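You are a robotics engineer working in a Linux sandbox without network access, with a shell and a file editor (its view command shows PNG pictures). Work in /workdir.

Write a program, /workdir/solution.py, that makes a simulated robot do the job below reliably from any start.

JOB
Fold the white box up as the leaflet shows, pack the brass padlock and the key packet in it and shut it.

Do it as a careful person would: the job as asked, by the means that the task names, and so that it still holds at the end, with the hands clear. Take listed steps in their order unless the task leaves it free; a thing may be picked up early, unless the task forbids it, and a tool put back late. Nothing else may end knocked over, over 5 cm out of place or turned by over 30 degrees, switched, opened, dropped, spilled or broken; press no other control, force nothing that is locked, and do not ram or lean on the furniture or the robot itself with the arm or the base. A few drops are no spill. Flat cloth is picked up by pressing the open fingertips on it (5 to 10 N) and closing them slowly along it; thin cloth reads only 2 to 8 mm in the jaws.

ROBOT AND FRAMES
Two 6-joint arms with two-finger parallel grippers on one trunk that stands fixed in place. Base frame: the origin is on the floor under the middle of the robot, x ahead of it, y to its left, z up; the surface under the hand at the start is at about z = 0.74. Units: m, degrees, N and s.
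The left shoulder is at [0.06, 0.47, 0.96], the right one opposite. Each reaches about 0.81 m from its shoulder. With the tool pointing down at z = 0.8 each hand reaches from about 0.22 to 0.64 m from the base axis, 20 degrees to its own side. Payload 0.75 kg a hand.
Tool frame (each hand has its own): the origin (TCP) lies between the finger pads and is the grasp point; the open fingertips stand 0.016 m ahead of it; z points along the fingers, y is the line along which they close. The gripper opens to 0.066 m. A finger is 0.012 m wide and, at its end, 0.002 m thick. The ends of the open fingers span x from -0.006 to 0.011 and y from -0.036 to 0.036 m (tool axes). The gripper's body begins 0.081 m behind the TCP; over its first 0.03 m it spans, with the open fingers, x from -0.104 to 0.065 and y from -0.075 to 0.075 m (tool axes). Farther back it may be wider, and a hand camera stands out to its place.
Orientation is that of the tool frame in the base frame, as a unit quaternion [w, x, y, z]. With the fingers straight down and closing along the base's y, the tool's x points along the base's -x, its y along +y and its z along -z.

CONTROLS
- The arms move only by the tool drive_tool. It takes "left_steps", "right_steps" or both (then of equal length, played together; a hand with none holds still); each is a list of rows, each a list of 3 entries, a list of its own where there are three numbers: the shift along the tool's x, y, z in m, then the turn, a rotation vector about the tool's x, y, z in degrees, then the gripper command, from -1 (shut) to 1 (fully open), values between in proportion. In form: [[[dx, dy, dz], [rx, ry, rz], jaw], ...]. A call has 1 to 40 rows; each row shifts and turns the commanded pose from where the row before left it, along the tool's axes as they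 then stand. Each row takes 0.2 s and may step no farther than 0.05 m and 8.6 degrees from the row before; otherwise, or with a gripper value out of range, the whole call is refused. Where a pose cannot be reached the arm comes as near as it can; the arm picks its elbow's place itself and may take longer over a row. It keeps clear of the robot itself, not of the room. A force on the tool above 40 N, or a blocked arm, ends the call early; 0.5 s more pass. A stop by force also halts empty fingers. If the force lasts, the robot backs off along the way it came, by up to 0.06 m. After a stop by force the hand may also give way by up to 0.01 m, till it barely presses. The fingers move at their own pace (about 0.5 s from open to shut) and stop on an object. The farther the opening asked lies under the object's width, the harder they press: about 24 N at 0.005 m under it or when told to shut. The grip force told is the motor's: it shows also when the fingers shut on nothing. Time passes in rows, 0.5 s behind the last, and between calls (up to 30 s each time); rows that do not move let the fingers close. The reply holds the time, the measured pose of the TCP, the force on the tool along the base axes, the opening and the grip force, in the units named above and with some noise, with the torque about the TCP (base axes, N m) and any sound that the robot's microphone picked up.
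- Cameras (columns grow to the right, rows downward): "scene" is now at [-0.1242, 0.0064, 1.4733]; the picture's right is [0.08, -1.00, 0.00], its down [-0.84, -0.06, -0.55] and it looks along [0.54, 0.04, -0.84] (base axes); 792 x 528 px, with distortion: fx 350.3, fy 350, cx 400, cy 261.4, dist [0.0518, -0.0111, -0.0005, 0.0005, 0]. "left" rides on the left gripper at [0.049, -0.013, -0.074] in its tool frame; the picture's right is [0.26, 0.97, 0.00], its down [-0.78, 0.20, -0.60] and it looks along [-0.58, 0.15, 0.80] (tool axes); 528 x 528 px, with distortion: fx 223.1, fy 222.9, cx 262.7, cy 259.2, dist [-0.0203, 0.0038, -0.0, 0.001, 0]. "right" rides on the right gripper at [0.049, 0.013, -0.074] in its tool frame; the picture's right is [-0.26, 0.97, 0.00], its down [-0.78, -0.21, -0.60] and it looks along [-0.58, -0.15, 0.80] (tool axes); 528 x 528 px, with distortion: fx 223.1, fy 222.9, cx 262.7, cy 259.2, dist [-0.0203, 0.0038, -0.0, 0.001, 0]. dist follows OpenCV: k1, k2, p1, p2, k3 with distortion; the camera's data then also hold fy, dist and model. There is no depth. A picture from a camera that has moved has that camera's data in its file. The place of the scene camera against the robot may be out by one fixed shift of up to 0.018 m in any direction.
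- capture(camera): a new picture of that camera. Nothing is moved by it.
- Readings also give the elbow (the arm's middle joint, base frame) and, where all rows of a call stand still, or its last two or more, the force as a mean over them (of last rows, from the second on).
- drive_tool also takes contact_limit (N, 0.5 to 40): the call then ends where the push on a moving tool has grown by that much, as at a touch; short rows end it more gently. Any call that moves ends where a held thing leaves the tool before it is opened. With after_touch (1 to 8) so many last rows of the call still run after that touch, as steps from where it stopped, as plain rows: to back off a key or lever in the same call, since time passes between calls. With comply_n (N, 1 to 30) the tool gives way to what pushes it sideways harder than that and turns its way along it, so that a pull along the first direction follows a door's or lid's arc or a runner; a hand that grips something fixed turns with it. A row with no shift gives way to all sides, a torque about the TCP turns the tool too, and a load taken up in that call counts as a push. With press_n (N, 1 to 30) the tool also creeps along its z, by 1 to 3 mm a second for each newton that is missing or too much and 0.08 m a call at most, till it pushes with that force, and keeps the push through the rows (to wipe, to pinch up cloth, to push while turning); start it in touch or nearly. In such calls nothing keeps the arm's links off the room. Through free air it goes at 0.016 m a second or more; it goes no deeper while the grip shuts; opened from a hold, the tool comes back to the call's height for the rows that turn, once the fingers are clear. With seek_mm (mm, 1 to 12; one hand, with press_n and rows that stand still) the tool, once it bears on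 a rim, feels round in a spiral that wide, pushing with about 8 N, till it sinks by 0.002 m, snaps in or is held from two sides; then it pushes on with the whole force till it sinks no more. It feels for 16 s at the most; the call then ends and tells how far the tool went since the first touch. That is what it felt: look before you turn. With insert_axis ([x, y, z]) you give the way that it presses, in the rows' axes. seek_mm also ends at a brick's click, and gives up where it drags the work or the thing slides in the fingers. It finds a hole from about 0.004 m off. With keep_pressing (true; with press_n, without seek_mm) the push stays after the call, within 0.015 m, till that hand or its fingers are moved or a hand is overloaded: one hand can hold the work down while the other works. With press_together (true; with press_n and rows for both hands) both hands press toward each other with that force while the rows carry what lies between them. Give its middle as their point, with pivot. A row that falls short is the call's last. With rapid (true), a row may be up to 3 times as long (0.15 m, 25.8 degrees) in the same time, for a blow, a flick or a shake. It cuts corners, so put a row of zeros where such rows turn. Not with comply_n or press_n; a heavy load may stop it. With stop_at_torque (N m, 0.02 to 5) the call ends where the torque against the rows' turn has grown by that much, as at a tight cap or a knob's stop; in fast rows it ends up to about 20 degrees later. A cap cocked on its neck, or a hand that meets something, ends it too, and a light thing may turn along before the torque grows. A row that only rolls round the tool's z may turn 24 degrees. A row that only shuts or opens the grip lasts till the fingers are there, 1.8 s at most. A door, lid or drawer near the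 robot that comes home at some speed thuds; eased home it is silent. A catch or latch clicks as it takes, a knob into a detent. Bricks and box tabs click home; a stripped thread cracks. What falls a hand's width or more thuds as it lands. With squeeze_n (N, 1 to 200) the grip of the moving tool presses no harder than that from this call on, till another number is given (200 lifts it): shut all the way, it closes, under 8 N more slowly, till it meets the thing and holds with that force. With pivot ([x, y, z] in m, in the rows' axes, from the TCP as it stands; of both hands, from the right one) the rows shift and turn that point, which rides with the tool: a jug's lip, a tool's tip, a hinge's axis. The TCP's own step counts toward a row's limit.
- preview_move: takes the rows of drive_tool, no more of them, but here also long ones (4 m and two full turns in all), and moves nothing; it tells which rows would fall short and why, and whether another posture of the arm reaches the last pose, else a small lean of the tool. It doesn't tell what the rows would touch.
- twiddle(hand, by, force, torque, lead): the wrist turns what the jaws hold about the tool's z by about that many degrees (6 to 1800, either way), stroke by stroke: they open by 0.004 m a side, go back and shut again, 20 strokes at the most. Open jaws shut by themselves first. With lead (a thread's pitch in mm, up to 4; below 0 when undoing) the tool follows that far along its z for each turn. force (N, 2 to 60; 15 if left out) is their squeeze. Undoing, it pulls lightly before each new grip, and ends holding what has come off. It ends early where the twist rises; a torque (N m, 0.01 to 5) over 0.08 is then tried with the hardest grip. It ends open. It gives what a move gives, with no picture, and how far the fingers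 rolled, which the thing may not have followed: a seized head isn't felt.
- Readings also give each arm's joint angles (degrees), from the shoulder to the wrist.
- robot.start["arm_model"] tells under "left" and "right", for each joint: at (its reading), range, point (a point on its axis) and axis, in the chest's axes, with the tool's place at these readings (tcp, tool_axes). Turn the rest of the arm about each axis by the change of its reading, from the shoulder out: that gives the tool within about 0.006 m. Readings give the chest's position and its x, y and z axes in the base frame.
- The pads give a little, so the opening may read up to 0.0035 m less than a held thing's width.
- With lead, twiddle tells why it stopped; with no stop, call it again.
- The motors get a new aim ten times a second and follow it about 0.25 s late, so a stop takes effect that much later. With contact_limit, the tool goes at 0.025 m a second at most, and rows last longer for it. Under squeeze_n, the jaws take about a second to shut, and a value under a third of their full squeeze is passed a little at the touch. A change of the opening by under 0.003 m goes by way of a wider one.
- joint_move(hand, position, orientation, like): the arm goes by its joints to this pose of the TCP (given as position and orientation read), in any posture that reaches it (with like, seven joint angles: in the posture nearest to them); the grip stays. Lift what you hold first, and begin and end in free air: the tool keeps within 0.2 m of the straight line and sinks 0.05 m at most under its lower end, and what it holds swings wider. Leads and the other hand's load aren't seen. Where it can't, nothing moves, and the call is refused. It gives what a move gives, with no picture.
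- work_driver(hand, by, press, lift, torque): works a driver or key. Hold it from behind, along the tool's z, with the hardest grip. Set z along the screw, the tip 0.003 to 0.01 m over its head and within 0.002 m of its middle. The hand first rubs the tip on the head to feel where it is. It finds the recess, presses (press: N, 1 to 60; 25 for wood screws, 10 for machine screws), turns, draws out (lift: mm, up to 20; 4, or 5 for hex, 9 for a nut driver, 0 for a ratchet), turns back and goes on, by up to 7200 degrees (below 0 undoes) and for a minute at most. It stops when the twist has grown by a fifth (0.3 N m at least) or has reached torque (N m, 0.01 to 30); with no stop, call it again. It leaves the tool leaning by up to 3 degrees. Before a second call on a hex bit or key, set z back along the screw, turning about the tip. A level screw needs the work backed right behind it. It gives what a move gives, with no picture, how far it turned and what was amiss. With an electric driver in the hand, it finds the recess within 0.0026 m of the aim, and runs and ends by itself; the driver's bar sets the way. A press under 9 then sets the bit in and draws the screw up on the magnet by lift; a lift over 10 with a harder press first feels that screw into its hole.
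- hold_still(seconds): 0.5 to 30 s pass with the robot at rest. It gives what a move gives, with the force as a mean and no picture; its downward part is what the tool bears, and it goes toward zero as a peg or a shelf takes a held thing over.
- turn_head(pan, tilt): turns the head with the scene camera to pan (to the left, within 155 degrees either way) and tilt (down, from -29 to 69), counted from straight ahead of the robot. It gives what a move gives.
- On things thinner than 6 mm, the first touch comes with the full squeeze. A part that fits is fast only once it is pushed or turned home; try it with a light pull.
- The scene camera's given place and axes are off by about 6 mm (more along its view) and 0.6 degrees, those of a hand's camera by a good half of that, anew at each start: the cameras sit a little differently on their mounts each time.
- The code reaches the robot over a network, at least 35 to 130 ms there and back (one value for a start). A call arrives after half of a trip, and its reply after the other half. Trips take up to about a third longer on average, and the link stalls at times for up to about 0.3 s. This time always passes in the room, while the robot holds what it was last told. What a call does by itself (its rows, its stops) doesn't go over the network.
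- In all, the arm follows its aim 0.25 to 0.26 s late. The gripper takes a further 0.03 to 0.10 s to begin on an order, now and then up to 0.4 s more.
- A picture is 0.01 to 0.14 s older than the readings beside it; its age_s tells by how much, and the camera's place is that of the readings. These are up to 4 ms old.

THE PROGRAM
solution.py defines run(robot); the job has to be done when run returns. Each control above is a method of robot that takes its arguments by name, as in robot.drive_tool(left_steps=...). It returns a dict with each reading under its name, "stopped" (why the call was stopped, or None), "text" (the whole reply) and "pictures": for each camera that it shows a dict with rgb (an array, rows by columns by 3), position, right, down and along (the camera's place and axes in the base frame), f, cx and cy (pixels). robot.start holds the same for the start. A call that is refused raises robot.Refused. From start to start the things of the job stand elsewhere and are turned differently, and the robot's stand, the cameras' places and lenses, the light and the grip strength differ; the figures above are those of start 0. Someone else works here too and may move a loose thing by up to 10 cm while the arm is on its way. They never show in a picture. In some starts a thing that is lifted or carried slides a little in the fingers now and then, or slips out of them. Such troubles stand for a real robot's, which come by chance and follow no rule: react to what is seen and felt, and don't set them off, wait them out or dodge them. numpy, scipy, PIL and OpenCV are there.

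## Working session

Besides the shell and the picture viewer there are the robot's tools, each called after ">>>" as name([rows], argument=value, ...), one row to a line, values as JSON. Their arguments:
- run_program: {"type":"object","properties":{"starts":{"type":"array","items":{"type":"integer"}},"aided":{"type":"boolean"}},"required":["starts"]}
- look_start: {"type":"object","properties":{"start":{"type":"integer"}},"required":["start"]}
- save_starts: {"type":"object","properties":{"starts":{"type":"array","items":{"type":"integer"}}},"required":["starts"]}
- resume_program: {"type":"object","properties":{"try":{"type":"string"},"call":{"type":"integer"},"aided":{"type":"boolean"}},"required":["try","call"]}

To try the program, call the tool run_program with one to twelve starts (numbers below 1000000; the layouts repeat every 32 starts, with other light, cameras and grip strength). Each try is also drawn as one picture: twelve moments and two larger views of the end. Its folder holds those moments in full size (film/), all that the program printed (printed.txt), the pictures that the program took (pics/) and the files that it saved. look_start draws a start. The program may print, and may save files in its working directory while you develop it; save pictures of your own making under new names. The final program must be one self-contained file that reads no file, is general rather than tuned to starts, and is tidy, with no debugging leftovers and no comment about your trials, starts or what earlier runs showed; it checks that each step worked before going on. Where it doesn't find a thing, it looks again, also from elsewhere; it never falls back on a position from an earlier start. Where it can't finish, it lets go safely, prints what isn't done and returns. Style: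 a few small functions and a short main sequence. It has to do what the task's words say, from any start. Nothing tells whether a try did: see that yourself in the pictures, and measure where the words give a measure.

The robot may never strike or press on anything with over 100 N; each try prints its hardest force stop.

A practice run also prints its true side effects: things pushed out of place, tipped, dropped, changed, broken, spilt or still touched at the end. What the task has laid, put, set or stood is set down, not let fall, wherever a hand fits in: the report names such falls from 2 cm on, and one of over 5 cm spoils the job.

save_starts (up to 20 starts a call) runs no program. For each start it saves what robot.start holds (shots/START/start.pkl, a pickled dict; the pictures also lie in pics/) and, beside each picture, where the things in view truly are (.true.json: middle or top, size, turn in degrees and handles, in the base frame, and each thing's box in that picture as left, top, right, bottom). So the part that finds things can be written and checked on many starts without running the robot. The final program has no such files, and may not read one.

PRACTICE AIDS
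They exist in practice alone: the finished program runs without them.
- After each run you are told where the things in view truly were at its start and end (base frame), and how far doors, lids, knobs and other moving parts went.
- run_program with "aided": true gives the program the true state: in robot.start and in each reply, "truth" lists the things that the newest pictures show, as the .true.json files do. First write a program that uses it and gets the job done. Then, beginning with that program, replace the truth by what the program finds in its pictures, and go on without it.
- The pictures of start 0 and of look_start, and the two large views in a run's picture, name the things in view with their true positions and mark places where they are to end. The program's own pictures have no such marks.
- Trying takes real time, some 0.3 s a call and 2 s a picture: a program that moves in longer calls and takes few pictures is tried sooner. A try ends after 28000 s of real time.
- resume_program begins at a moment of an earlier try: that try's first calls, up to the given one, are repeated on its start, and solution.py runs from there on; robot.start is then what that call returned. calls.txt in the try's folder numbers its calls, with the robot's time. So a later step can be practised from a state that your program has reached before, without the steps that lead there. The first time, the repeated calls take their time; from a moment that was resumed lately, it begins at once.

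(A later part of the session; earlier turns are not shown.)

>>> run_program(starts=[23,4,10,6,17,28], aided=true)

```text
start 23: the program ran to its end; ended at 635 s after 300 calls; force stops 0; side effects: none; picture: runs/076_start23/film.png
truly, at the start (base frame, m): white box middle [0.424, -0.049, 0.741], turned -173.0 degrees; brass padlock middle [0.382, 0.335, 0.748], turned -17.0 degrees; white box inside top [0.424, -0.051, 0.743], turned -173.0 degrees; key packet middle [0.422, 0.204, 0.748], turned -35.0 degrees; white box right side middle [0.312, -0.062, 0.741], turned to -0.0 degrees (shut 90.0, open 0.0); white box right front ear middle [0.3, 0.034, 0.741], turned to -0.0 degrees (shut 90.0, open 0.0); white box right back ear middle [0.323, -0.159, 0.741], turned to 0.0 degrees (shut 90.0, open 0.0); white box front wall middle [0.413, 0.048, 0.741], turned to -0.0 degrees (shut 90.0, open 0.0); white box back wall middle [0.436, -0.147, 0.741], turned to -0.0 degrees (shut 90.0, open 0.0); white box wall top middle [0.409, 0.078, 0.741], turned to -0.0 degrees (shut 90.0, open 0.0); white box inner wall middle [0.406, 0.107, 0.741], turned to -0.0 degrees (shut 90.0, open 0.0); white box left side middle [0.536, -0.036, 0.741], turned to -0.0 degrees (shut 90.0, open 0.0); white box right lid wing middle [0.345, -0.254, 0.741], turned to 0.0 degrees (shut 90.0, open 0.0); white box left front ear middle [0.525, 0.061, 0.741], turned to -0.0 degrees (shut 90.0, open 0.0); white box lid middle [0.446, -0.239, 0.741], turned to -0.0 degrees (shut 90.0, open 0.0); white box left back ear middle [0.548, -0.133, 0.741], turned to 0.0 degrees (shut 90.0, open 0.0)
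truly, at the end (base frame, m): white box middle [0.378, 0.034, 0.742], turned -179.0 degrees; brass padlock middle [0.337, 0.279, 0.748], turned -90.0 degrees; white box inside top [0.378, 0.032, 0.743], turned -179.0 degrees; key packet middle [0.441, 0.278, 0.748], turned 1.0 degrees; white box wall top middle [0.377, 0.102, 0.795], turned to 87.6 degrees (shut 90.0, open 0.0); white box left back ear middle [0.436, -0.033, 0.767], turned to 91.4 degrees (shut 90.0, open 0.0); white box lid flap middle [0.381, -0.235, 0.761], turned to 59.8 degrees (shut 90.0, open 0.0); white box left side middle [0.464, 0.035, 0.768], turned to 91.0 degrees (shut 90.0, open 0.0); white box left lid wing middle [0.461, -0.16, 0.761], turned to 95.5 degrees (shut 90.0, open 0.0); white box inner wall middle [0.377, 0.098, 0.769], turned to 91.6 degrees (shut 90.0, open 0.0); white box right back ear middle [0.322, -0.034, 0.768], turned to 92.0 degrees (shut 90.0, open 0.0); white box front wall middle [0.377, 0.105, 0.768], turned to 89.5 degrees (shut 90.0, open 0.0); white box lid middle [0.38, -0.158, 0.742], turned to 0.0 degrees (shut 90.0, open 0.0); white box right lid wing middle [0.3, -0.162, 0.761], turned to 93.8 degrees (shut 90.0, open 0.0); white box right side middle [0.292, 0.032, 0.768], turned to 90.7 degrees (shut 90.0, open 0.0); white box back wall middle [0.379, -0.065, 0.742], turned to -0.0 degrees (shut 90.0, open 0.0)
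truly, parts that move: white box right side turns from 90 (shut) to 0 (open) degrees: -0 at the start, -0 to 149.5 on the way, 90.7 at the end; white box right front ear turns from 90 (shut) to 0 (open) degrees: -0 at the start, -39.5 to 159.6 on the way, 89.6 at the end; white box right back ear turns from 90 (shut) to 0 (open) degrees: 0 at the start, -39.4 to 160.9 on the way, 92 at the end; white box front wall turns from 90 (shut) to 0 (open) degrees: -0 at the start, -0.1 to 90.8 on the way, 89.5 at the end; white box back wall turns from 90 (shut) to 0 (open) degrees: -0 at the start, -0.3 to 1.8 on the way, -0 at the end; white box wall top turns from 90 (shut) to 0 (open) degrees: -0 at the start, -0 to 97.9 on the way, 87.6 at the end; white box inner wall turns from 90 (shut) to 0 (open) degrees: -0 at the start, -0.1 to 109.8 on the way, 91.6 at the end; white box left side turns from 90 (shut) to 0 (open) degrees: -0 at the start, -0 to 151.5 on the way, 91 at the end
CRASH t634 box 378 34 181

start 4: the program ran to its end; ended at 462 s after 223 calls; force stops 1, the hardest at 40 N; side effects: none; picture: runs/076_start4/film.png
truly, at the start (base frame, m): white box middle [0.337, -0.123, 0.741], turned -155.0 degrees; brass padlock middle [0.278, 0.11, 0.748], turned -80.0 degrees; white box inside top [0.338, -0.125, 0.743], turned -155.0 degrees; key packet middle [0.445, 0.174, 0.748], turned 123.0 degrees; white box back wall middle [0.378, -0.212, 0.741], turned to -0.0 degrees (shut 90.0, open 0.0); white box left back ear middle [0.481, -0.165, 0.741], turned to 0.0 degrees (shut 90.0, open 0.0); white box inner wall middle [0.271, 0.02, 0.741], turned to -0.0 degrees (shut 90.0, open 0.0); white box lid middle [0.417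, -0.297, 0.741], turned to 0.0 degrees (shut 90.0, open 0.0); white box left side middle [0.44, -0.076, 0.741], turned to -0.0 degrees (shut 90.0, open 0.0); white box right back ear middle [0.275, -0.259, 0.741], turned to 0.0 degrees (shut 90.0, open 0.0); white box left front ear middle [0.399, 0.013, 0.741], turned to -0.0 degrees (shut 90.0, open 0.0); white box wall top middle [0.284, -0.007, 0.741], turned to -0.0 degrees (shut 90.0, open 0.0); white box right side middle [0.234, -0.171, 0.741], turned to -0.0 degrees (shut 90.0, open 0.0); white box left lid wing middle [0.511, -0.257, 0.741], turned to 0.0 degrees (shut 90.0, open 0.0); white box front wall middle [0.296, -0.034, 0.741], turned to -0.0 degrees (shut 90.0, open 0.0); white box right lid wing middle [0.326, -0.342, 0.741], turned to 0.0 degrees (shut 90.0, open 0.0)
truly, at the end (base frame, m): white box middle [0.379, -0.031, 0.742], turned 179.0 degrees; brass padlock middle [0.302, 0.268, 0.748], turned -90.0 degrees; white box inside top [0.379, -0.033, 0.743], turned 179.0 degrees; key packet middle [0.449, 0.266, 0.748], turned 180.0 degrees; white box inner wall middle [0.38, 0.056, 0.803], turned to 61.7 degrees (shut 90.0, open 0.0); white box wall top middle [0.38, 0.077, 0.785], turned to 35.3 degrees (shut 90.0, open 0.0); white box left back ear middle [0.441, -0.099, 0.774], turned to 92.3 degrees (shut 90.0, open 0.0); white box front wall middle [0.38, 0.059, 0.762], turned to 46.8 degrees (shut 90.0, open 0.0); white box left front ear middle [0.485, 0.062, 0.766], turned to -26.6 degrees (shut 90.0, open 0.0); white box right back ear middle [0.321, -0.097, 0.768], turned to 92.9 degrees (shut 90.0, open 0.0); white box right front ear middle [0.322, 0.038, 0.769], turned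 to 89.2 degrees (shut 90.0, open 0.0); white box back wall middle [0.377, -0.129, 0.741], turned to 0.4 degrees (shut 90.0, open 0.0); white box left side middle [0.471, -0.032, 0.768], turned to 77.2 degrees (shut 90.0, open 0.0); white box lid middle [0.376, -0.222, 0.742], turned to 0.0 degrees (shut 90.0, open 0.0); white box right side middle [0.292, -0.03, 0.769], turned to 90.3 degrees (shut 90.0, open 0.0); white box left lid wing middle [0.478, -0.227, 0.742], turned to 0.1 degrees (shut 90.0, open 0.0)
truly, parts that move: white box back wall turns from 90 (shut) to 0 (open) degrees: -0 at the start, -0.4 to 2.3 on the way, 0.4 at the end; white box left back ear turns from 90 (shut) to 0 (open) degrees: 0 at the start, -55.9 to 163.5 on the way, 92.3 at the end; white box inner wall turns from 90 (shut) to 0 (open) degrees: -0 at the start, -0 to 113.4 on the way, 61.7 at the end; white box lid turns from 90 (shut) to 0 (open) degrees: 0 at the start, -0.1 to 0 on the way, 0 at the end; white box left side turns from 90 (shut) to 0 (open) degrees: -0 at the start, -0 to 153.9 on the way, 77.2 at the end; white box right back ear turns from 90 (shut) to 0 (open) degrees: 0 at the start, -61.8 to 161.5 on the way, 92.9 at the end; white box left front ear turns from 90 (shut) to 0 (open) degrees: -0 at the start, -49.7 to -0 on the way, -26.6 at the end; white box wall top turns from 90 (shut) to 0 (open) degrees: -0 at the start, -0 to 81.9 on the way, 35.3 at the end
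FAILED the front wall's tabs would not click home t462 box 379 -31 179  R=90 L=77 rf=89 lf=-27 rb=93 lb=92 F=47 T=35 I=62

start 10: the program ran to its end; ended at 761 s after 362 calls; force stops 0; side effects: none; picture: runs/076_start10/film.png
truly, at the start (base frame, m): white box middle [0.364, -0.126, 0.741], turned -17.0 degrees; brass padlock middle [0.559, 0.128, 0.748], turned -108.0 degrees; white box inside top [0.364, -0.125, 0.743], turned -17.0 degrees; key packet middle [0.355, 0.209, 0.748], turned 56.0 degrees; white box left side middle [0.255, -0.093, 0.741], turned to -0.0 degrees (shut 90.0, open 0.0); white box front wall middle [0.335, -0.22, 0.741], turned to -0.0 degrees (shut 90.0, open 0.0); white box left lid wing middle [0.323, 0.089, 0.741], turned to 0.0 degrees (shut 90.0, open 0.0); white box left front ear middle [0.227, -0.187, 0.741], turned to -0.0 degrees (shut 90.0, open 0.0); white box wall top middle [0.327, -0.249, 0.741], turned to -0.0 degrees (shut 90.0, open 0.0); white box back wall middle [0.392, -0.032, 0.741], turned to -0.0 degrees (shut 90.0, open 0.0); white box left back ear middle [0.284, 0.0, 0.741], turned to 0.0 degrees (shut 90.0, open 0.0); white box inner wall middle [0.318, -0.277, 0.741], turned to -0.0 degrees (shut 90.0, open 0.0); white box lid flap middle [0.445, 0.141, 0.741], turned to 0.0 degrees (shut 90.0, open 0.0); white box right side middle [0.472, -0.159, 0.741], turned to -0.0 degrees (shut 90.0, open 0.0); white box lid middle [0.419, 0.057, 0.741], turned to 0.0 degrees (shut 90.0, open 0.0); white box right front ear middle [0.444, -0.252, 0.741], turned to -0.0 degrees (shut 90.0, open 0.0)
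truly, at the end (base frame, m): white box middle [0.385, -0.03, 0.742], turned 0.0 degrees; brass padlock middle [0.33, -0.277, 0.748], turned 17.0 degrees; white box inside top [0.385, -0.028, 0.743], turned 0.0 degrees; key packet middle [0.449, -0.318, 0.748], turned -1.0 degrees; white box wall top middle [0.385, -0.098, 0.795], turned to 87.7 degrees (shut 90.0, open 0.0); white box right back ear middle [0.443, 0.035, 0.769], turned to 97.9 degrees (shut 90.0, open 0.0); white box lid flap middle [0.384, 0.239, 0.761], turned to 61.4 degrees (shut 90.0, open 0.0); white box right side middle [0.472, -0.029, 0.768], turned to 88.2 degrees (shut 90.0, open 0.0); white box right lid wing middle [0.465, 0.165, 0.761], turned to 95.4 degrees (shut 90.0, open 0.0); white box inner wall middle [0.385, -0.094, 0.769], turned to 91.5 degrees (shut 90.0, open 0.0); white box left back ear middle [0.328, 0.037, 0.768], turned to 92.4 degrees (shut 90.0, open 0.0); white box front wall middle [0.385, -0.102, 0.768], turned to 89.4 degrees (shut 90.0, open 0.0); white box lid middle [0.384, 0.162, 0.741], turned to 0.0 degrees (shut 90.0, open 0.0); white box left side middle [0.298, -0.03, 0.768], turned to 90.2 degrees (shut 90.0, open 0.0); white box left lid wing middle [0.303, 0.165, 0.761], turned to 92.2 degrees (shut 90.0, open 0.0); white box left front ear middle [0.328, -0.098, 0.768], turned to 89.6 degrees (shut 90.0, open 0.0)
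truly, parts that move: white box left side turns from 90 (shut) to 0 (open) degrees: -0 at the start, -0 to 155.2 on the way, 90.2 at the end; white box front wall turns from 90 (shut) to 0 (open) degrees: -0 at the start, -0.1 to 89.9 on the way, 89.4 at the end; white box left lid wing turns from 90 (shut) to 0 (open) degrees: 0 at the start, 0 to 157.5 on the way, 92.2 at the end; white box left front ear turns from 90 (shut) to 0 (open) degrees: -0 at the start, -60 to 160.2 on the way, 89.6 at the end; white box wall top turns from 90 (shut) to 0 (open) degrees: -0 at the start, -0.2 to 96.5 on the way, 87.7 at the end; white box back wall turns from 90 (shut) to 0 (open) degrees: -0 at the start, -0.5 to 1.7 on the way, -0 at the end; white box left back ear turns from 90 (shut) to 0 (open) degrees: 0 at the start, -60 to 161.7 on the way, 92.4 at the end; white box inner wall turns from 90 (shut) to 0 (open) degrees: -0 at the start, -0.3 to 109.6 on the way, 91.5 at the end
CRASH t761 box 385 -30 0

start 6: the program ran to its end; ended at 721 s after 343 calls; force stops 0; side effects: none; picture: runs/076_start6/film.png
truly, at the start (base frame, m): white box middle [0.529, -0.231, 0.741], turned 167.0 degrees; brass padlock middle [0.58, 0.158, 0.748], turned 39.0 degrees; white box inside top [0.529, -0.233, 0.743], turned 167.0 degrees; key packet middle [0.455, 0.067, 0.748], turned 135.0 degrees; white box right back ear middle [0.398, -0.302, 0.741], turned to 0.0 degrees (shut 90.0, open 0.0); white box right side middle [0.419, -0.206, 0.741], turned to -0.0 degrees (shut 90.0, open 0.0); white box right lid wing middle [0.387, -0.399, 0.741], turned to 0.0 degrees (shut 90.0, open 0.0); white box back wall middle [0.508, -0.327, 0.741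], turned to -0.0 degrees (shut 90.0, open 0.0); white box right front ear middle [0.44, -0.111, 0.741], turned to -0.0 degrees (shut 90.0, open 0.0); white box lid middle [0.488, -0.418, 0.741], turned to 0.0 degrees (shut 90.0, open 0.0); white box front wall middle [0.551, -0.135, 0.741], turned to -0.0 degrees (shut 90.0, open 0.0); white box wall top middle [0.557, -0.106, 0.741], turned to -0.0 degrees (shut 90.0, open 0.0); white box inner wall middle [0.564, -0.077, 0.741], turned to -0.0 degrees (shut 90.0, open 0.0); white box left back ear middle [0.618, -0.351, 0.741], turned to 0.0 degrees (shut 90.0, open 0.0); white box lid flap middle [0.468, -0.504, 0.741], turned to 0.0 degrees (shut 90.0, open 0.0); white box left side middle [0.64, -0.256, 0.741], turned to -0.0 degrees (shut 90.0, open 0.0)
truly, at the end (base frame, m): white box middle [0.439, 0.032, 0.742], turned 180.0 degrees; brass padlock middle [0.573, 0.265, 0.748], turned 90.0 degrees; white box inside top [0.439, 0.03, 0.743], turned 180.0 degrees; key packet middle [0.455, 0.265, 0.748], turned 179.0 degrees; white box wall top middle [0.439, 0.101, 0.794], turned to 94.6 degrees (shut 90.0, open 0.0); white box lid flap middle [0.438, -0.236, 0.761], turned to 60.5 degrees (shut 90.0, open 0.0); white box left back ear middle [0.495, -0.036, 0.768], turned to 89.7 degrees (shut 90.0, open 0.0); white box right back ear middle [0.382, -0.035, 0.768], turned to 91.0 degrees (shut 90.0, open 0.0); white box left side middle [0.525, 0.032, 0.768], turned to 90.8 degrees (shut 90.0, open 0.0); white box inner wall middle [0.439, 0.097, 0.768], turned to 84.6 degrees (shut 90.0, open 0.0); white box left lid wing middle [0.518, -0.162, 0.761], turned to 96.9 degrees (shut 90.0, open 0.0);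 white box front wall middle [0.439, 0.104, 0.768], turned to 89.5 degrees (shut 90.0, open 0.0); white box right lid wing middle [0.358, -0.162, 0.761], turned to 94.4 degrees (shut 90.0, open 0.0); white box right side middle [0.352, 0.032, 0.768], turned to 90.5 degrees (shut 90.0, open 0.0); white box lid middle [0.438, -0.159, 0.741], turned to 0.1 degrees (shut 90.0, open 0.0); white box right front ear middle [0.382, 0.101, 0.768], turned to 89.6 degrees (shut 90.0, open 0.0)
truly, parts that move: white box right back ear turns from 90 (shut) to 0 (open) degrees: 0 at the start, -44.2 to 159.6 on the way, 91 at the end; white box right side turns from 90 (shut) to 0 (open) degrees: -0 at the start, -0 to 150.9 on the way, 90.5 at the end; white box right lid wing turns from 90 (shut) to 0 (open) degrees: 0 at the start, 0 to 160.8 on the way, 94.4 at the end; white box back wall turns from 90 (shut) to 0 (open) degrees: -0 at the start, -0.7 to 1.2 on the way, -0.2 at the end; white box right front ear turns from 90 (shut) to 0 (open) degrees: -0 at the start, -51.4 to 162 on the way, 89.6 at the end; white box lid turns from 90 (shut) to 0 (open) degrees: 0 at the start, -0.2 to 0.2 on the way, 0.1 at the end; white box front wall turns from 90 (shut) to 0 (open) degrees: -0 at the start, -0.1 to 90.8 on the way, 89.5 at the end; white box wall top turns from 90 (shut) to 0 (open) degrees: -0 at the start, -0.1 to 97.8 on the way, 94.6 at the end
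CRASH t720 box 439 32 180

start 17: the program ran to its end; ended at 274 s after 148 calls; force stops 0; side effects: none; picture: runs/076_start17/film.png
truly, at the start (base frame, m): white box middle [0.418, -0.183, 0.741], turned 177.0 degrees; brass padlock middle [0.689, 0.159, 0.748], turned -19.0 degrees; white box inside top [0.418, -0.184, 0.743], turned 177.0 degrees; key packet middle [0.468, 0.24, 0.748], turned 75.0 degrees; white box back wall middle [0.414, -0.281, 0.741], turned to -0.0 degrees (shut 90.0, open 0.0); white box right side middle [0.305, -0.178, 0.741], turned to -0.0 degrees (shut 90.0, open 0.0); white box right back ear middle [0.301, -0.275, 0.741], turned to 0.0 degrees (shut 90.0, open 0.0); white box front wall middle [0.423, -0.085, 0.741], turned to -0.0 degrees (shut 90.0, open 0.0); white box left side middle [0.531, -0.188, 0.741], turned to -0.0 degrees (shut 90.0, open 0.0); white box right front ear middle [0.31, -0.08, 0.741], turned to -0.0 degrees (shut 90.0, open 0.0); white box wall top middle [0.424, -0.055, 0.741], turned to -0.0 degrees (shut 90.0, open 0.0); white box left back ear middle [0.527, -0.285, 0.741], turned to 0.0 degrees (shut 90.0, open 0.0); cover screw middle [0.413, 0.633, 0.765], turned 90.0 degrees; lever key middle [0.416, 0.577, 0.781], turned -90.0 degrees; white box lid middle [0.41, -0.374, 0.741], turned to -0.0 degrees (shut 90.0, open 0.0); deadbolt middle [0.414, 0.743, 0.749], turned -86.0 degrees
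truly, at the end (base frame, m): white box middle [0.418, -0.183, 0.741], turned 177.0 degrees; brass padlock middle [0.726, 0.175, 0.748], turned 29.0 degrees; white box inside top [0.418, -0.184, 0.743], turned 177.0 degrees; key packet middle [0.468, 0.24, 0.748], turned 75.0 degrees; white box lid flap middle [0.406, -0.462, 0.741], turned to 0.0 degrees (shut 90.0, open 0.0); white box right lid wing middle [0.308, -0.372, 0.741], turned to 0.0 degrees (shut 90.0, open 0.0); white box lid middle [0.41, -0.374, 0.741], turned to -0.0 degrees (shut 90.0, open 0.0); white box right back ear middle [0.301, -0.275, 0.741], turned to 0.0 degrees (shut 90.0, open 0.0); white box left front ear middle [0.536, -0.09, 0.741], turned to -0.0 degrees (shut 90.0, open 0.0); white box back wall middle [0.414, -0.281, 0.741], turned to -0.0 degrees (shut 90.0, open 0.0); white box left lid wing middle [0.512, -0.382, 0.741], turned to 0.0 degrees (shut 90.0, open 0.0); leaflet middle [0.767, -0.181, 0.873], turned -86.0 degrees; stock carton middle [0.8, 0.51, 0.785], turned -95.0 degrees; white box inner wall middle [0.426, -0.025, 0.741], turned to -0.0 degrees (shut 90.0, open 0.0); white box wall top middle [0.424, -0.055, 0.741], turned to -0.0 degrees (shut 90.0, open 0.0); white box left back ear middle [0.527, -0.285, 0.741], turned to 0.0 degrees (shut 90.0, open 0.0)
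truly, parts that move: white box back wall turns from 90 (shut) to 0 (open) degrees: -0 at the start, -0 to -0 on the way, -0 at the end; white box right side turns from 90 (shut) to 0 (open) degrees: -0 at the start, -0 to -0 on the way, -0 at the end; white box right back ear turns from 90 (shut) to 0 (open) degrees: 0 at the start, 0 to 0 on the way, 0 at the end; white box front wall turns from 90 (shut) to 0 (open) degrees: -0 at the start, -0 to -0 on the way, -0 at the end; white box left side turns from 90 (shut) to 0 (open) degrees: -0 at the start, -0 to -0 on the way, -0 at the end; white box right front ear turns from 90 (shut) to 0 (open) degrees: -0 at the start, -0 to -0 on the way, -0 at the end; white box wall top turns from 90 (shut) to 0 (open) degrees: -0 at the start, -0 to -0 on the way, -0 at the end; white box left back ear turns from 90 (shut) to 0 (open) degrees: 0 at the start, 0 to 0 on the way, 0 at the end
FAILED the padlock could not be laid aside t274 box 418 -183 177   l9.00[ 0.9  0.7  0.  -2.8 -6.  -6. ] l9.00[ 0.9  0.7  0.  -2.8 -6.  -6. ] l1.13[ 1.1  1.1  1.   0.  -3.8 -2.2 -4. ] l9.00[ 1.1  1.1

start 28: the program ran to its end; ended at 529 s after 259 calls; force stops 0; side effects: none; picture: runs/076_start28/film.png
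truly, at the start (base frame, m): white box middle [0.458, -0.101, 0.741], turned 145.0 degrees; brass padlock middle [0.375, 0.15, 0.748], turned 142.0 degrees; white box inside top [0.457, -0.103, 0.743], turned 145.0 degrees; key packet middle [0.563, 0.188, 0.748], turned -142.0 degrees; white box right back ear middle [0.309, -0.116, 0.741], turned to 0.0 degrees (shut 90.0, open 0.0); white box right lid wing middle [0.263, -0.202, 0.741], turned to 0.0 degrees (shut 90.0, open 0.0); white box back wall middle [0.401, -0.182, 0.741], turned to -0.0 degrees (shut 90.0, open 0.0); white box lid middle [0.348, -0.258, 0.741], turned to -0.0 degrees (shut 90.0, open 0.0); white box right side middle [0.365, -0.036, 0.741], turned to -0.0 degrees (shut 90.0, open 0.0); white box right front ear middle [0.421, 0.043, 0.741], turned to -0.0 degrees (shut 90.0, open 0.0); white box lid flap middle [0.297, -0.331, 0.741], turned to 0.0 degrees (shut 90.0, open 0.0); white box left back ear middle [0.494, -0.246, 0.741], turned to 0.0 degrees (shut 90.0, open 0.0); white box left lid wing middle [0.43, -0.319, 0.741], turned to 0.0 degrees (shut 90.0, open 0.0); white box left side middle [0.55, -0.166, 0.741], turned to -0.0 degrees (shut 90.0, open 0.0); white box front wall middle [0.514, -0.021, 0.741], turned to -0.0 degrees (shut 90.0, open 0.0); white box wall top middle [0.531, 0.004, 0.741], turned to -0.0 degrees (shut 90.0, open 0.0)
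truly, at the end (base frame, m): white box middle [0.393, -0.019, 0.741], turned 180.0 degrees; brass padlock middle [0.452, 0.263, 0.748], turned 89.0 degrees; white box inside top [0.393, -0.02, 0.743], turned 180.0 degrees; key packet middle [0.553, 0.261, 0.748], turned 180.0 degrees; white box wall top middle [0.393, 0.05, 0.796], turned to 69.7 degrees (shut 90.0, open 0.0); white box inner wall middle [0.393, 0.046, 0.771], turned to 108.4 degrees (shut 90.0, open 0.0); white box front wall middle [0.393, 0.053, 0.768], turned to 89.8 degrees (shut 90.0, open 0.0); white box left front ear middle [0.45, 0.049, 0.768], turned to 89.6 degrees (shut 90.0, open 0.0); white box left back ear middle [0.449, -0.087, 0.768], turned to 91.0 degrees (shut 90.0, open 0.0); white box right front ear middle [0.336, 0.05, 0.768], turned to 89.6 degrees (shut 90.0, open 0.0); white box right back ear middle [0.335, -0.086, 0.768], turned to 90.4 degrees (shut 90.0, open 0.0); white box back wall middle [0.392, -0.117, 0.742], turned to 0.1 degrees (shut 90.0, open 0.0); white box left side middle [0.479, -0.02, 0.768], turned to 90.2 degrees (shut 90.0, open 0.0); white box lid middle [0.391, -0.21, 0.742], turned to -0.1 degrees (shut 90.0, open 0.0); white box right side middle [0.306, -0.018, 0.768], turned to 90.2 degrees (shut 90.0, open 0.0); white box left lid wing middle [0.493, -0.214, 0.742], turned to 0.1 degrees (shut 90.0, open 0.0)
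truly, parts that move: white box right back ear turns from 90 (shut) to 0 (open) degrees: 0 at the start, -72.5 to 158.3 on the way, 90.4 at the end; white box right lid wing turns from 90 (shut) to 0 (open) degrees: 0 at the start, 0 to 0 on the way, -0 at the end; white box back wall turns from 90 (shut) to 0 (open) degrees: -0 at the start, -0.9 to 0.8 on the way, 0.1 at the end; white box lid turns from 90 (shut) to 0 (open) degrees: -0 at the start, -0.2 to 0.1 on the way, -0.1 at the end; white box right side turns from 90 (shut) to 0 (open) degrees: -0 at the start, -0 to 159.1 on the way, 90.2 at the end; white box right front ear turns from 90 (shut) to 0 (open) degrees: -0 at the start, -72.5 to 158.1 on the way, 89.6 at the end; white box lid flap turns from 90 (shut) to 0 (open) degrees: 0 at the start, 0 to 0 on the way, 0 at the end; white box left back ear turns from 90 (shut) to 0 (open) degrees: 0 at the start, -40.8 to 159.3 on the way, 91 at the end
FAILED the front wall's tabs would not click home t529 box 393 -19 180  R=90 L=90 rf=90 lf=90 rb=90 lb=91 F=90 T=70 I=108
```

```bash
cd /workdir; cut -c1-230 runs/076_start23/log.txt
```

```text
ready [(10, np.float64(1.7)), (10, np.float64(2.6))] t112 box 424 -49 187  [7.4 0.3] room 260 610 395
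  found padlock 0.62 [386 324] 340 d[1 4] -3
  found packet 0.52 [434 208] 60 d[5 4] 5
  found padlock 0.78 [387 321] 343 d[2 1] 0
  grip l e[ 1 -2  0] r[0 0 0] F[3 0 8] g39.5/22
  found padlock 0.68 [330 282] 270 d[2 3] 0
  found packet 0.52 [434 208] 60 d[5 4] 5
  found packet 0.52 [434 208] 60 d[5 4] 5
  found padlock 0.68 [330 284] 270 d[2 5] 0
  found packet 0.72 [429 203] 54 d[ 0 -1] -1
  grip l e[0 1 1] r[0 0 0] F[-3  1  7] g42.2/22
  found packet 0.51 [452 284] 90 d[4 6] -1
  found padlock 0.69 [330 284] 270 d[2 5] 0
look#92 1.00 t185 box 424 -49 187  d[0 0] -0.5  
raise_side ('side', 1)
  off -1 1st(-1 R=20) 2nd(-4 R=32) R=139 rf=-7 rb=-7 [-29.  24.] held R=150 rf=-39 rb=-39 [-18.  11.] F[-7. -2. 21.]
look#112 0.99 t233 box 420 -44 188  d[-1  0] -0.1 R=89(-1) rf=-20(-0) rb=-20(-1) 
look#120 0.99 t248 box 379 -71 181  d[0 0] -0.5  
raise_side ('side', -1)
  off 1 1st(-2 L=24) 2nd(-5 L=33) L=136 lf=-2 lb=-2 [-29.  28.] held L=152 lf=-48 lb=-41 [-29.  17.] F[ 8.  2. 20.]
look#140 0.98 t296 box 374 -67 180  d[0 0] -0.4 L=90(-0) lf=-25(+1) lb=-22(-0) 
look#148 0.98 t310 box 371 -28 180  d[1 1] -0.6  
fold_ear ('ear', 1, 1)
  pinched t328 box 373 -27 180  rb=161 r e[ 0 -3  0] r[0 0 0] F[-1 -3  4] g17.8/0
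look#160 0.96 t337 box 373 -27 180  d[0 0] -0.1 rb=92(+0) 
fold_ear ('ear', 1, -1)
  pinched t355 box 374 -30 179  rf=160 l e[ 3 -1  0] r[0 0 0] F[-1  3  3] g17.8/0
look#172 0.95 t364 box 374 -30 179  d[1 1] -0.4 rf=92(+1) 
fold_ear ('ear', -1, 1)
  pinched t382 box 374 -30 178  lb=160 r e[-1 -2 -1] r[0 0 0] F[-9 -8  2] g17.6/2
look#184 0.93 t390 box 374 -30 178  d[0 0] -0.3 lb=92(-0) 
fold_ear ('ear', -1, -1)
  pinched t408 box 374 -29 179  lf=161 l e[1 2 1] r[0 0 0] F[-11  10   3] g15.5/1
look#196 0.92 t417 box 374 -29 179  d[0 0] -0.3 lf=92(-0) 
front
  off 2 1st(-1 T=18 I=18) 2nd(-4 T=24 I=20) T=35 I=23 [34. 41.] held - [34. 41.] F[-12.  21.   8.]
  creased t447 box 375 -28 179  T=15 I=8 l e[-1  0  0] r[0 0 0] F[-6  3  6] g0.2/17
  over  rf=100 lf=100 F=91 T=72 I=21 l e[-1  0  3] r[0 0 0] F[-9 16  8] g45.3/5
  down  R=91 rf=93 lf=93 T=98 I=38 l e[3 1 1] r[0 0 0] F[-2  9  9] g44.1/6
  tight t459 box 375 -27 179 tilt2 rf=90 lf=90 F=89 T=74 I=98 B=2 l e[ 2 -1  0] r[0 0 0] F[ 12 -16  -9] g16.1/15
  sq200 t460 box 375 -28 179 tilt1 F=90 T=70 I=110 l e[ 3  2 -1] r[0 0 0] F[  8 -10  -9] g8.8/14
  sq5  F=90 T=70 I=110 l e[3 2 0] r[0 0 0] F[ 8 -9 -7] g8.8/13
  sq5 t463 box 375 -28 179  F=90 T=72 I=108 l e[3 2 3] r[0 0 0] F[-4  6 12] g8.8/13
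  sq3  F=90 T=73 I=107 l e[3 2 3] r[0 0 0] F[-4  7 10] g8.8/13
  ! 469.7 heard: click, click
  pressed t474 box 375 -27 179  F=90 T=88 I=92 l e[-4 -1 -1] r[0 0 0] F[ 0  0 -7] g0.1/17
look#225 0.96 t477 box 373 -30 179  d[0 0] -0.0 rf=90(+3) lf=90(+2) F=90(-1) T=88(+0) I=92(+0) l0.86
look#233 0.93 t492 box 370 117 180  d[1 0] -0.5  
crease_wing ('wing', -1)
  off 2 1st(-2 lw=27) 2nd(-5 lw=33) lw=161 [-30.  11.] held lw=163 [-30.  11.] F[ 0. -2.  4.]
look#248 0.93 t530 box 369 122 179  d[1 0] -0.2 lw=96(-0) 
look#256 0.93 t542 box 409 118 179  d[1 0] -0.3  
crease_wing ('wing', 1)
  off 1 1st(-1 rw=18) 2nd(-4 rw=30) rw=160 [-27.  10.] held - [-29.  10.] F[-6. -2.  3.]
look#271 0.96 t579 box 404 125 179  d[1 0] -0.3 rw=94(-1) 
look#279 0.94 t591 box 381 119 180  d[1 0] -0.1  
crease_flap flap
  off 3 1st(-2 flap=21) 2nd(-3 flap=33) flap=112 [-13.  31.] held - [-13.  31.] F[ -3. -12.   6.]
look#292 0.95 t620 box 378 125 179  d[1 0] 0.1 flap=60(-0) 
look#300 0.95 t634 box 378 34 181  d[0 0] -0.6  
raise_lid back
Traceback (most recent call last):
  File "solution.py", line 1424, in run
    try: main(Spy(robot)); log('END', where(), angles())
         ~~~~^^^^^^^^^^^^
  File "solution.py", line 1430, in main
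    job(restore(robot) if robot.start['t'] > 1 else ready(robot))
    ~~~^^^^^^^^^^^^^^^^^^^^^^^^^^^^^^^^^^^^^^^^^^^^^^^^^^^^^^^^^^
  File "solution.py", line 1346, in job
    fold_lid(bench)
    ~~~~~~~~^^^^^^^
  File "solution.py", line 1312, in fold_lid
    fold(bench, 'back', 37, 28, (*station(bench), 0.03 * bench.front_arm.outward[1]), raise_lid, bench.lid_arm, also=['lid'])
    ~~~~^^^^^^^^^^^^^^^^^^^^^^^^^^^^^^^^^^^^^^^^^^^^^^^^^^^^^^^^^^^^^^^^^^^^^^^^^^^^^^^^^^^^^^^^^^^^^^^^^^^^^^^^^^^^^^^^^^^^^
  File "solution.py", line 1267, in fold
    through = bench.attempt(move, arm, bench.box, *args)
  File "solution.py", line 1154, in attempt
    move(*args, **options)
    ~~~~^^^^^^^^^^^^^^^^^^
  File "solution.py", line 940, in raise_lid
    at = easiest(arm, acrosses([box(0, 71.6, 1.5)], box.y, (-20, -10, 0, 10, 20)), way)
  File "solution.py", line 642, in easiest
    best = min(options, key=cost)
  File "solution.py", line 639, in cost
    poses = way(option)
  File "solution.py", line 939, in way
    return first(at) * (box.lid_slope() < 8) + lifting(at, max(5.5, box.lid_slope() - 6))
           ~~~~~~~~~~^~~~~~~~~~~~~~~~~~~~~~~
TypeError: can't multiply sequence by non-int of type 'numpy.bool'

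CRASH t634 box 378 34 181 
```

```bash
cd /workdir && cut -c1-230 runs/076_start4/log.txt; echo; cut -c1-230 runs/076_start17/log.txt
```

```text
  rehome False l e[-5  5  0] r[0 0 0] F[-1 13  2] g66.2/0
ready [(10, np.float64(2.6)), (10, np.float64(2.8))] t102 box 337 -123 205  [-0.7 -1.8] room 235 555 295
  found padlock 0.68 [263 110] 280 d[1 5] 0
  found packet 0.48 [447 178] 30 d[3 6] -3
  rehome False l e[-7 -1  2] r[0 0 0] F[-4  8  2] g66.2/0
  found padlock 0.77 [264 105] 280 d[2 0] 0
  grip l e[1 0 0] r[0 0 0] F[0 0 7] g39.7/33
  found padlock 0.69 [285 270] 270 d[0 4] 0
  found packet 0.48 [449 176] 30 d[5 4] -3
  found packet 0.48 [447 178] 30 d[3 6] -3
  found padlock 0.69 [285 270] 270 d[0 4] 0
  found packet 0.74 [446 171] 33 d[ 2 -1] 0
  grip l e[0 0 0] r[0 0 0] F[1 0 7] g42.4/34
  found packet 0.50 [455 272] 90 d[7 8] 0
  found padlock 0.69 [285 270] 270 d[0 4] 0
look#96 0.94 t175 box 337 -123 205  d[0 1] -0.5  
look#103 1.00 t187 box 368 -18 199  d[1 0] -0.4  
raise_side ('side', -1)
  off 0 1st(-1 L=26) 2nd(-5 L=38) L=136 lf=-3 lb=-3 [-26.  26.] held L=154 lf=-50 lb=-56 [-30.  19.] F[ 9. -6. 18.]
look#123 0.83 t239 box 365 -21 200  d[0 0] -0.7 L=92(+34) lf=-27(+114) lb=-30(+53) 
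look#131 0.72 t253 box 403 -23 180  d[0 0] 0.3 L=90(+36) lf=-27(+114) lb=-30(+52) 
raise_side ('side', 1)
  off -1 1st(-1 R=21) 2nd(-4 R=32) R=139 rf=-7 rb=-7 [-30.  25.] held R=157 rf=-65 rb=-62 [-31.  18.] F[-2.  3. 19.]
look#151 0.74 t303 box 399 -19 182  d[0 0] -0.5 R=93(+0) L=90(+36) rf=-36(+1) lf=-27(+114) rb=-34(+0) lb=-30(+52) 
look#159 0.74 t316 box 390 -21 180  d[-1  0] 0.4 R=90(+1) L=90(+36) lf=-27(+114) lb=-30(+52) 
fold_ear ('ear', 1, 1)
  pinched t334 box 392 -21 181  rb=162 r e[ 1 -2  0] r[0 0 0] F[-4 -5  2] g18.0/0
look#171 0.73 t343 box 392 -21 181  d[-1  0] -0.1 L=90(+37) lf=-27(+114) rb=93(+2) lb=-30(+52) 
fold_ear ('ear', 1, -1)
  pinched t362 box 394 -24 180  rf=160 l e[ 4 -1  1] r[0 0 0] F[0 0 0] g17.8/1
look#183 0.71 t371 box 394 -24 180  d[-1  0] -0.2 L=90(+37) rf=92(+0) lf=-27(+114) lb=-30(+52) l0.92[-0.5  0.8  0.2 -0.8  0.9 -4.6  0.8]
fold_ear ('ear', -1, 1)
  pinched t392 box 392 -26 179  lb=161 r e[ 0 -1  1] r[0 0 0] F[-6 -6  3] g15.5/1
look#195 0.71 t400 box 392 -26 179  d[0 0] -0.0 L=90(+36) lf=-27(+114) lb=93(+3) 
front
  off 0 1st(-2 T=16 I=16) 2nd(-3 T=24 I=19) T=37 [35. 40.] held - [35. 40.] F[-10.  18.   9.]
  creased t432 box 393 -26 179  T=16 I=7 l e[1 0 1] r[0 0 0] F[-5  3  5] g0.0/23
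  over t440 box 394 -26 179 tilt1 L=80 lf=-41 F=86 T=82 I=18 l e[3 2 2] r[0 0 1] F[-6 13  8] g44.0/3
  down t442 box 394 -26 179  rf=89 F=84 T=69 I=60 l e[ 2  1 -5] r[0 0 1] F[2 0 3] g44.0/4
  tight t444 box 386 -18 179  L=83 lf=-48 T=29 I=106 l e[-6 -5 -8] r[-1  0  1] F[ 14 -24 -16] g36.7/30
  sq200  F=84 T=25 I=110 l e[-7 -5 -8] r[-1  0  1] F[ 12 -22 -15] g36.4/30
  sq5 t447 box 386 -18 179 tilt1 F=83 T=33 I=101 l e[-6 -5 -5] r[-1  0  0] F[ 10 -19 -12] g38.7/8
  sq5 t448 box 386 -18 179  F=84 T=36 I=99 l e[-6 -5 -1] r[0 0 0] F[-6  4  6] g38.7/6
  sq3  F=84 T=38 I=97 l e[-6 -5 -1] r[0 0 0] F[-6  4  6] g38.6/6
  ! 451.4 stopped in row 5 (left hand): the force on the tool passed its limit at 40 N (the readings are from after the 
  TROUBLE roll_front the arms were stopped: stopped in row 5 (left hand): the force on the tool passed its limi t451 box 382 -12 180 tilt2 L=76 lf=-38 T=22 I=113 B=2
look#223 0.76 t462 box 379 -31 179  d[0 0] 0.1 L=77(+50) rf=89(+3) lf=-27(+114) F=47(+1) T=35(+31) I=62(-36) l0.86
FAILED the front wall's tabs would not click home t462 box 379 -31 179  R=90 L=77 rf=89 lf=-27 rb=93 lb=92 F=47 T=35 I=62 

ready [(10, np.float64(7.7)), (8, np.float64(4.4))] t98 box 418 -183 177  [0.8 0.3] room 305 665 345
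  found padlock 0.67 [685 146] 340 d[0 2] -1
  found packet 0.47 [475 244] 170 d[6 4] 5
  found padlock 0.70 [686 141] 340 d[ 1 -3] -1
  ! 138.0 left hand out of reach, approached as far as the arm can: row 2 (row 2: joint 2 at its end (1 is at the should
  TROUBLE fetch the arms were stopped: out of reach t138 box 418 -183 177  -
  found padlock 0.67 [685 146] 340 d[0 2] -1
  found packet 0.47 [475 244] 170 d[6 4] 5
  found padlock 0.71 [686 141] 340 d[ 1 -3] -1
  ! 162.7 left hand out of reach, approached as far as the arm can: row 2 (row 2: joint 2 at its end (1 is at the should
  TROUBLE fetch the arms were stopped: out of reach t163 box 418 -183 177  -
  found padlock 0.66 [687 146] 340 d[2 2] -1
  found packet 0.47 [475 244] 170 d[6 4] 5
  found padlock 0.71 [686 141] 343 d[ 1 -3] 2
  grip l e[ 1 -5  8] r[ 0 -1  0] F[0 0 6] g0.1/25
  TROUBLE fetch the jaws did not get the thing t189 box 418 -183 177  -
  found padlock 0.69 [707 148] 0 d[3 1] -2
  found packet 0.47 [475 244] 170 d[6 4] 5
  found padlock 0.74 [708 145] 3 d[ 4 -2] 1
  grip l e[ 0 -6  6] r[ 0 -1 -1] F[ 1 -1  3] g0.0/24
  TROUBLE fetch the jaws did not get the thing t217 box 418 -183 177  -
  found padlock 0.66 [735 160] 20 d[ 0 -1] -9
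  found packet 0.47 [475 244] 170 d[6 4] 5
  found padlock 0.66 [736 159] 29 d[ 1 -2] 0
  ! 243.2 left hand out of reach, approached as far as the arm can: row 2 (row 2: joint 2 at its end (1 is at the should
  TROUBLE fetch the arms were stopped: out of reach t243 box 418 -183 177  -
  found padlock 0.67 [735 160] 20 d[ 0 -1] -9
  found packet 0.47 [475 244] 170 d[6 4] 5
  found padlock 0.66 [736 161] 29 d[1 0] 0
  ! 267.9 left hand out of reach, approached as far as the arm can: row 2 (row 2: joint 2 at its end (1 is at the should
  TROUBLE fetch the arms were stopped: out of reach t268 box 418 -183 177  -
FAILED the padlock could not be laid aside t274 box 418 -183 177   l9.00[ 0.9  0.7  0.  -2.8 -6.  -6. ] l9.00[ 0.9  0.7  0.  -2.8 -6.  -6. ] l1.13[ 1.1  1.1  1.   0.  -3.8 -2.2 -4. ] l9.00[ 1.1  1.1  1.   0.  -3.8 -2.2 -4. ] l9.00
```

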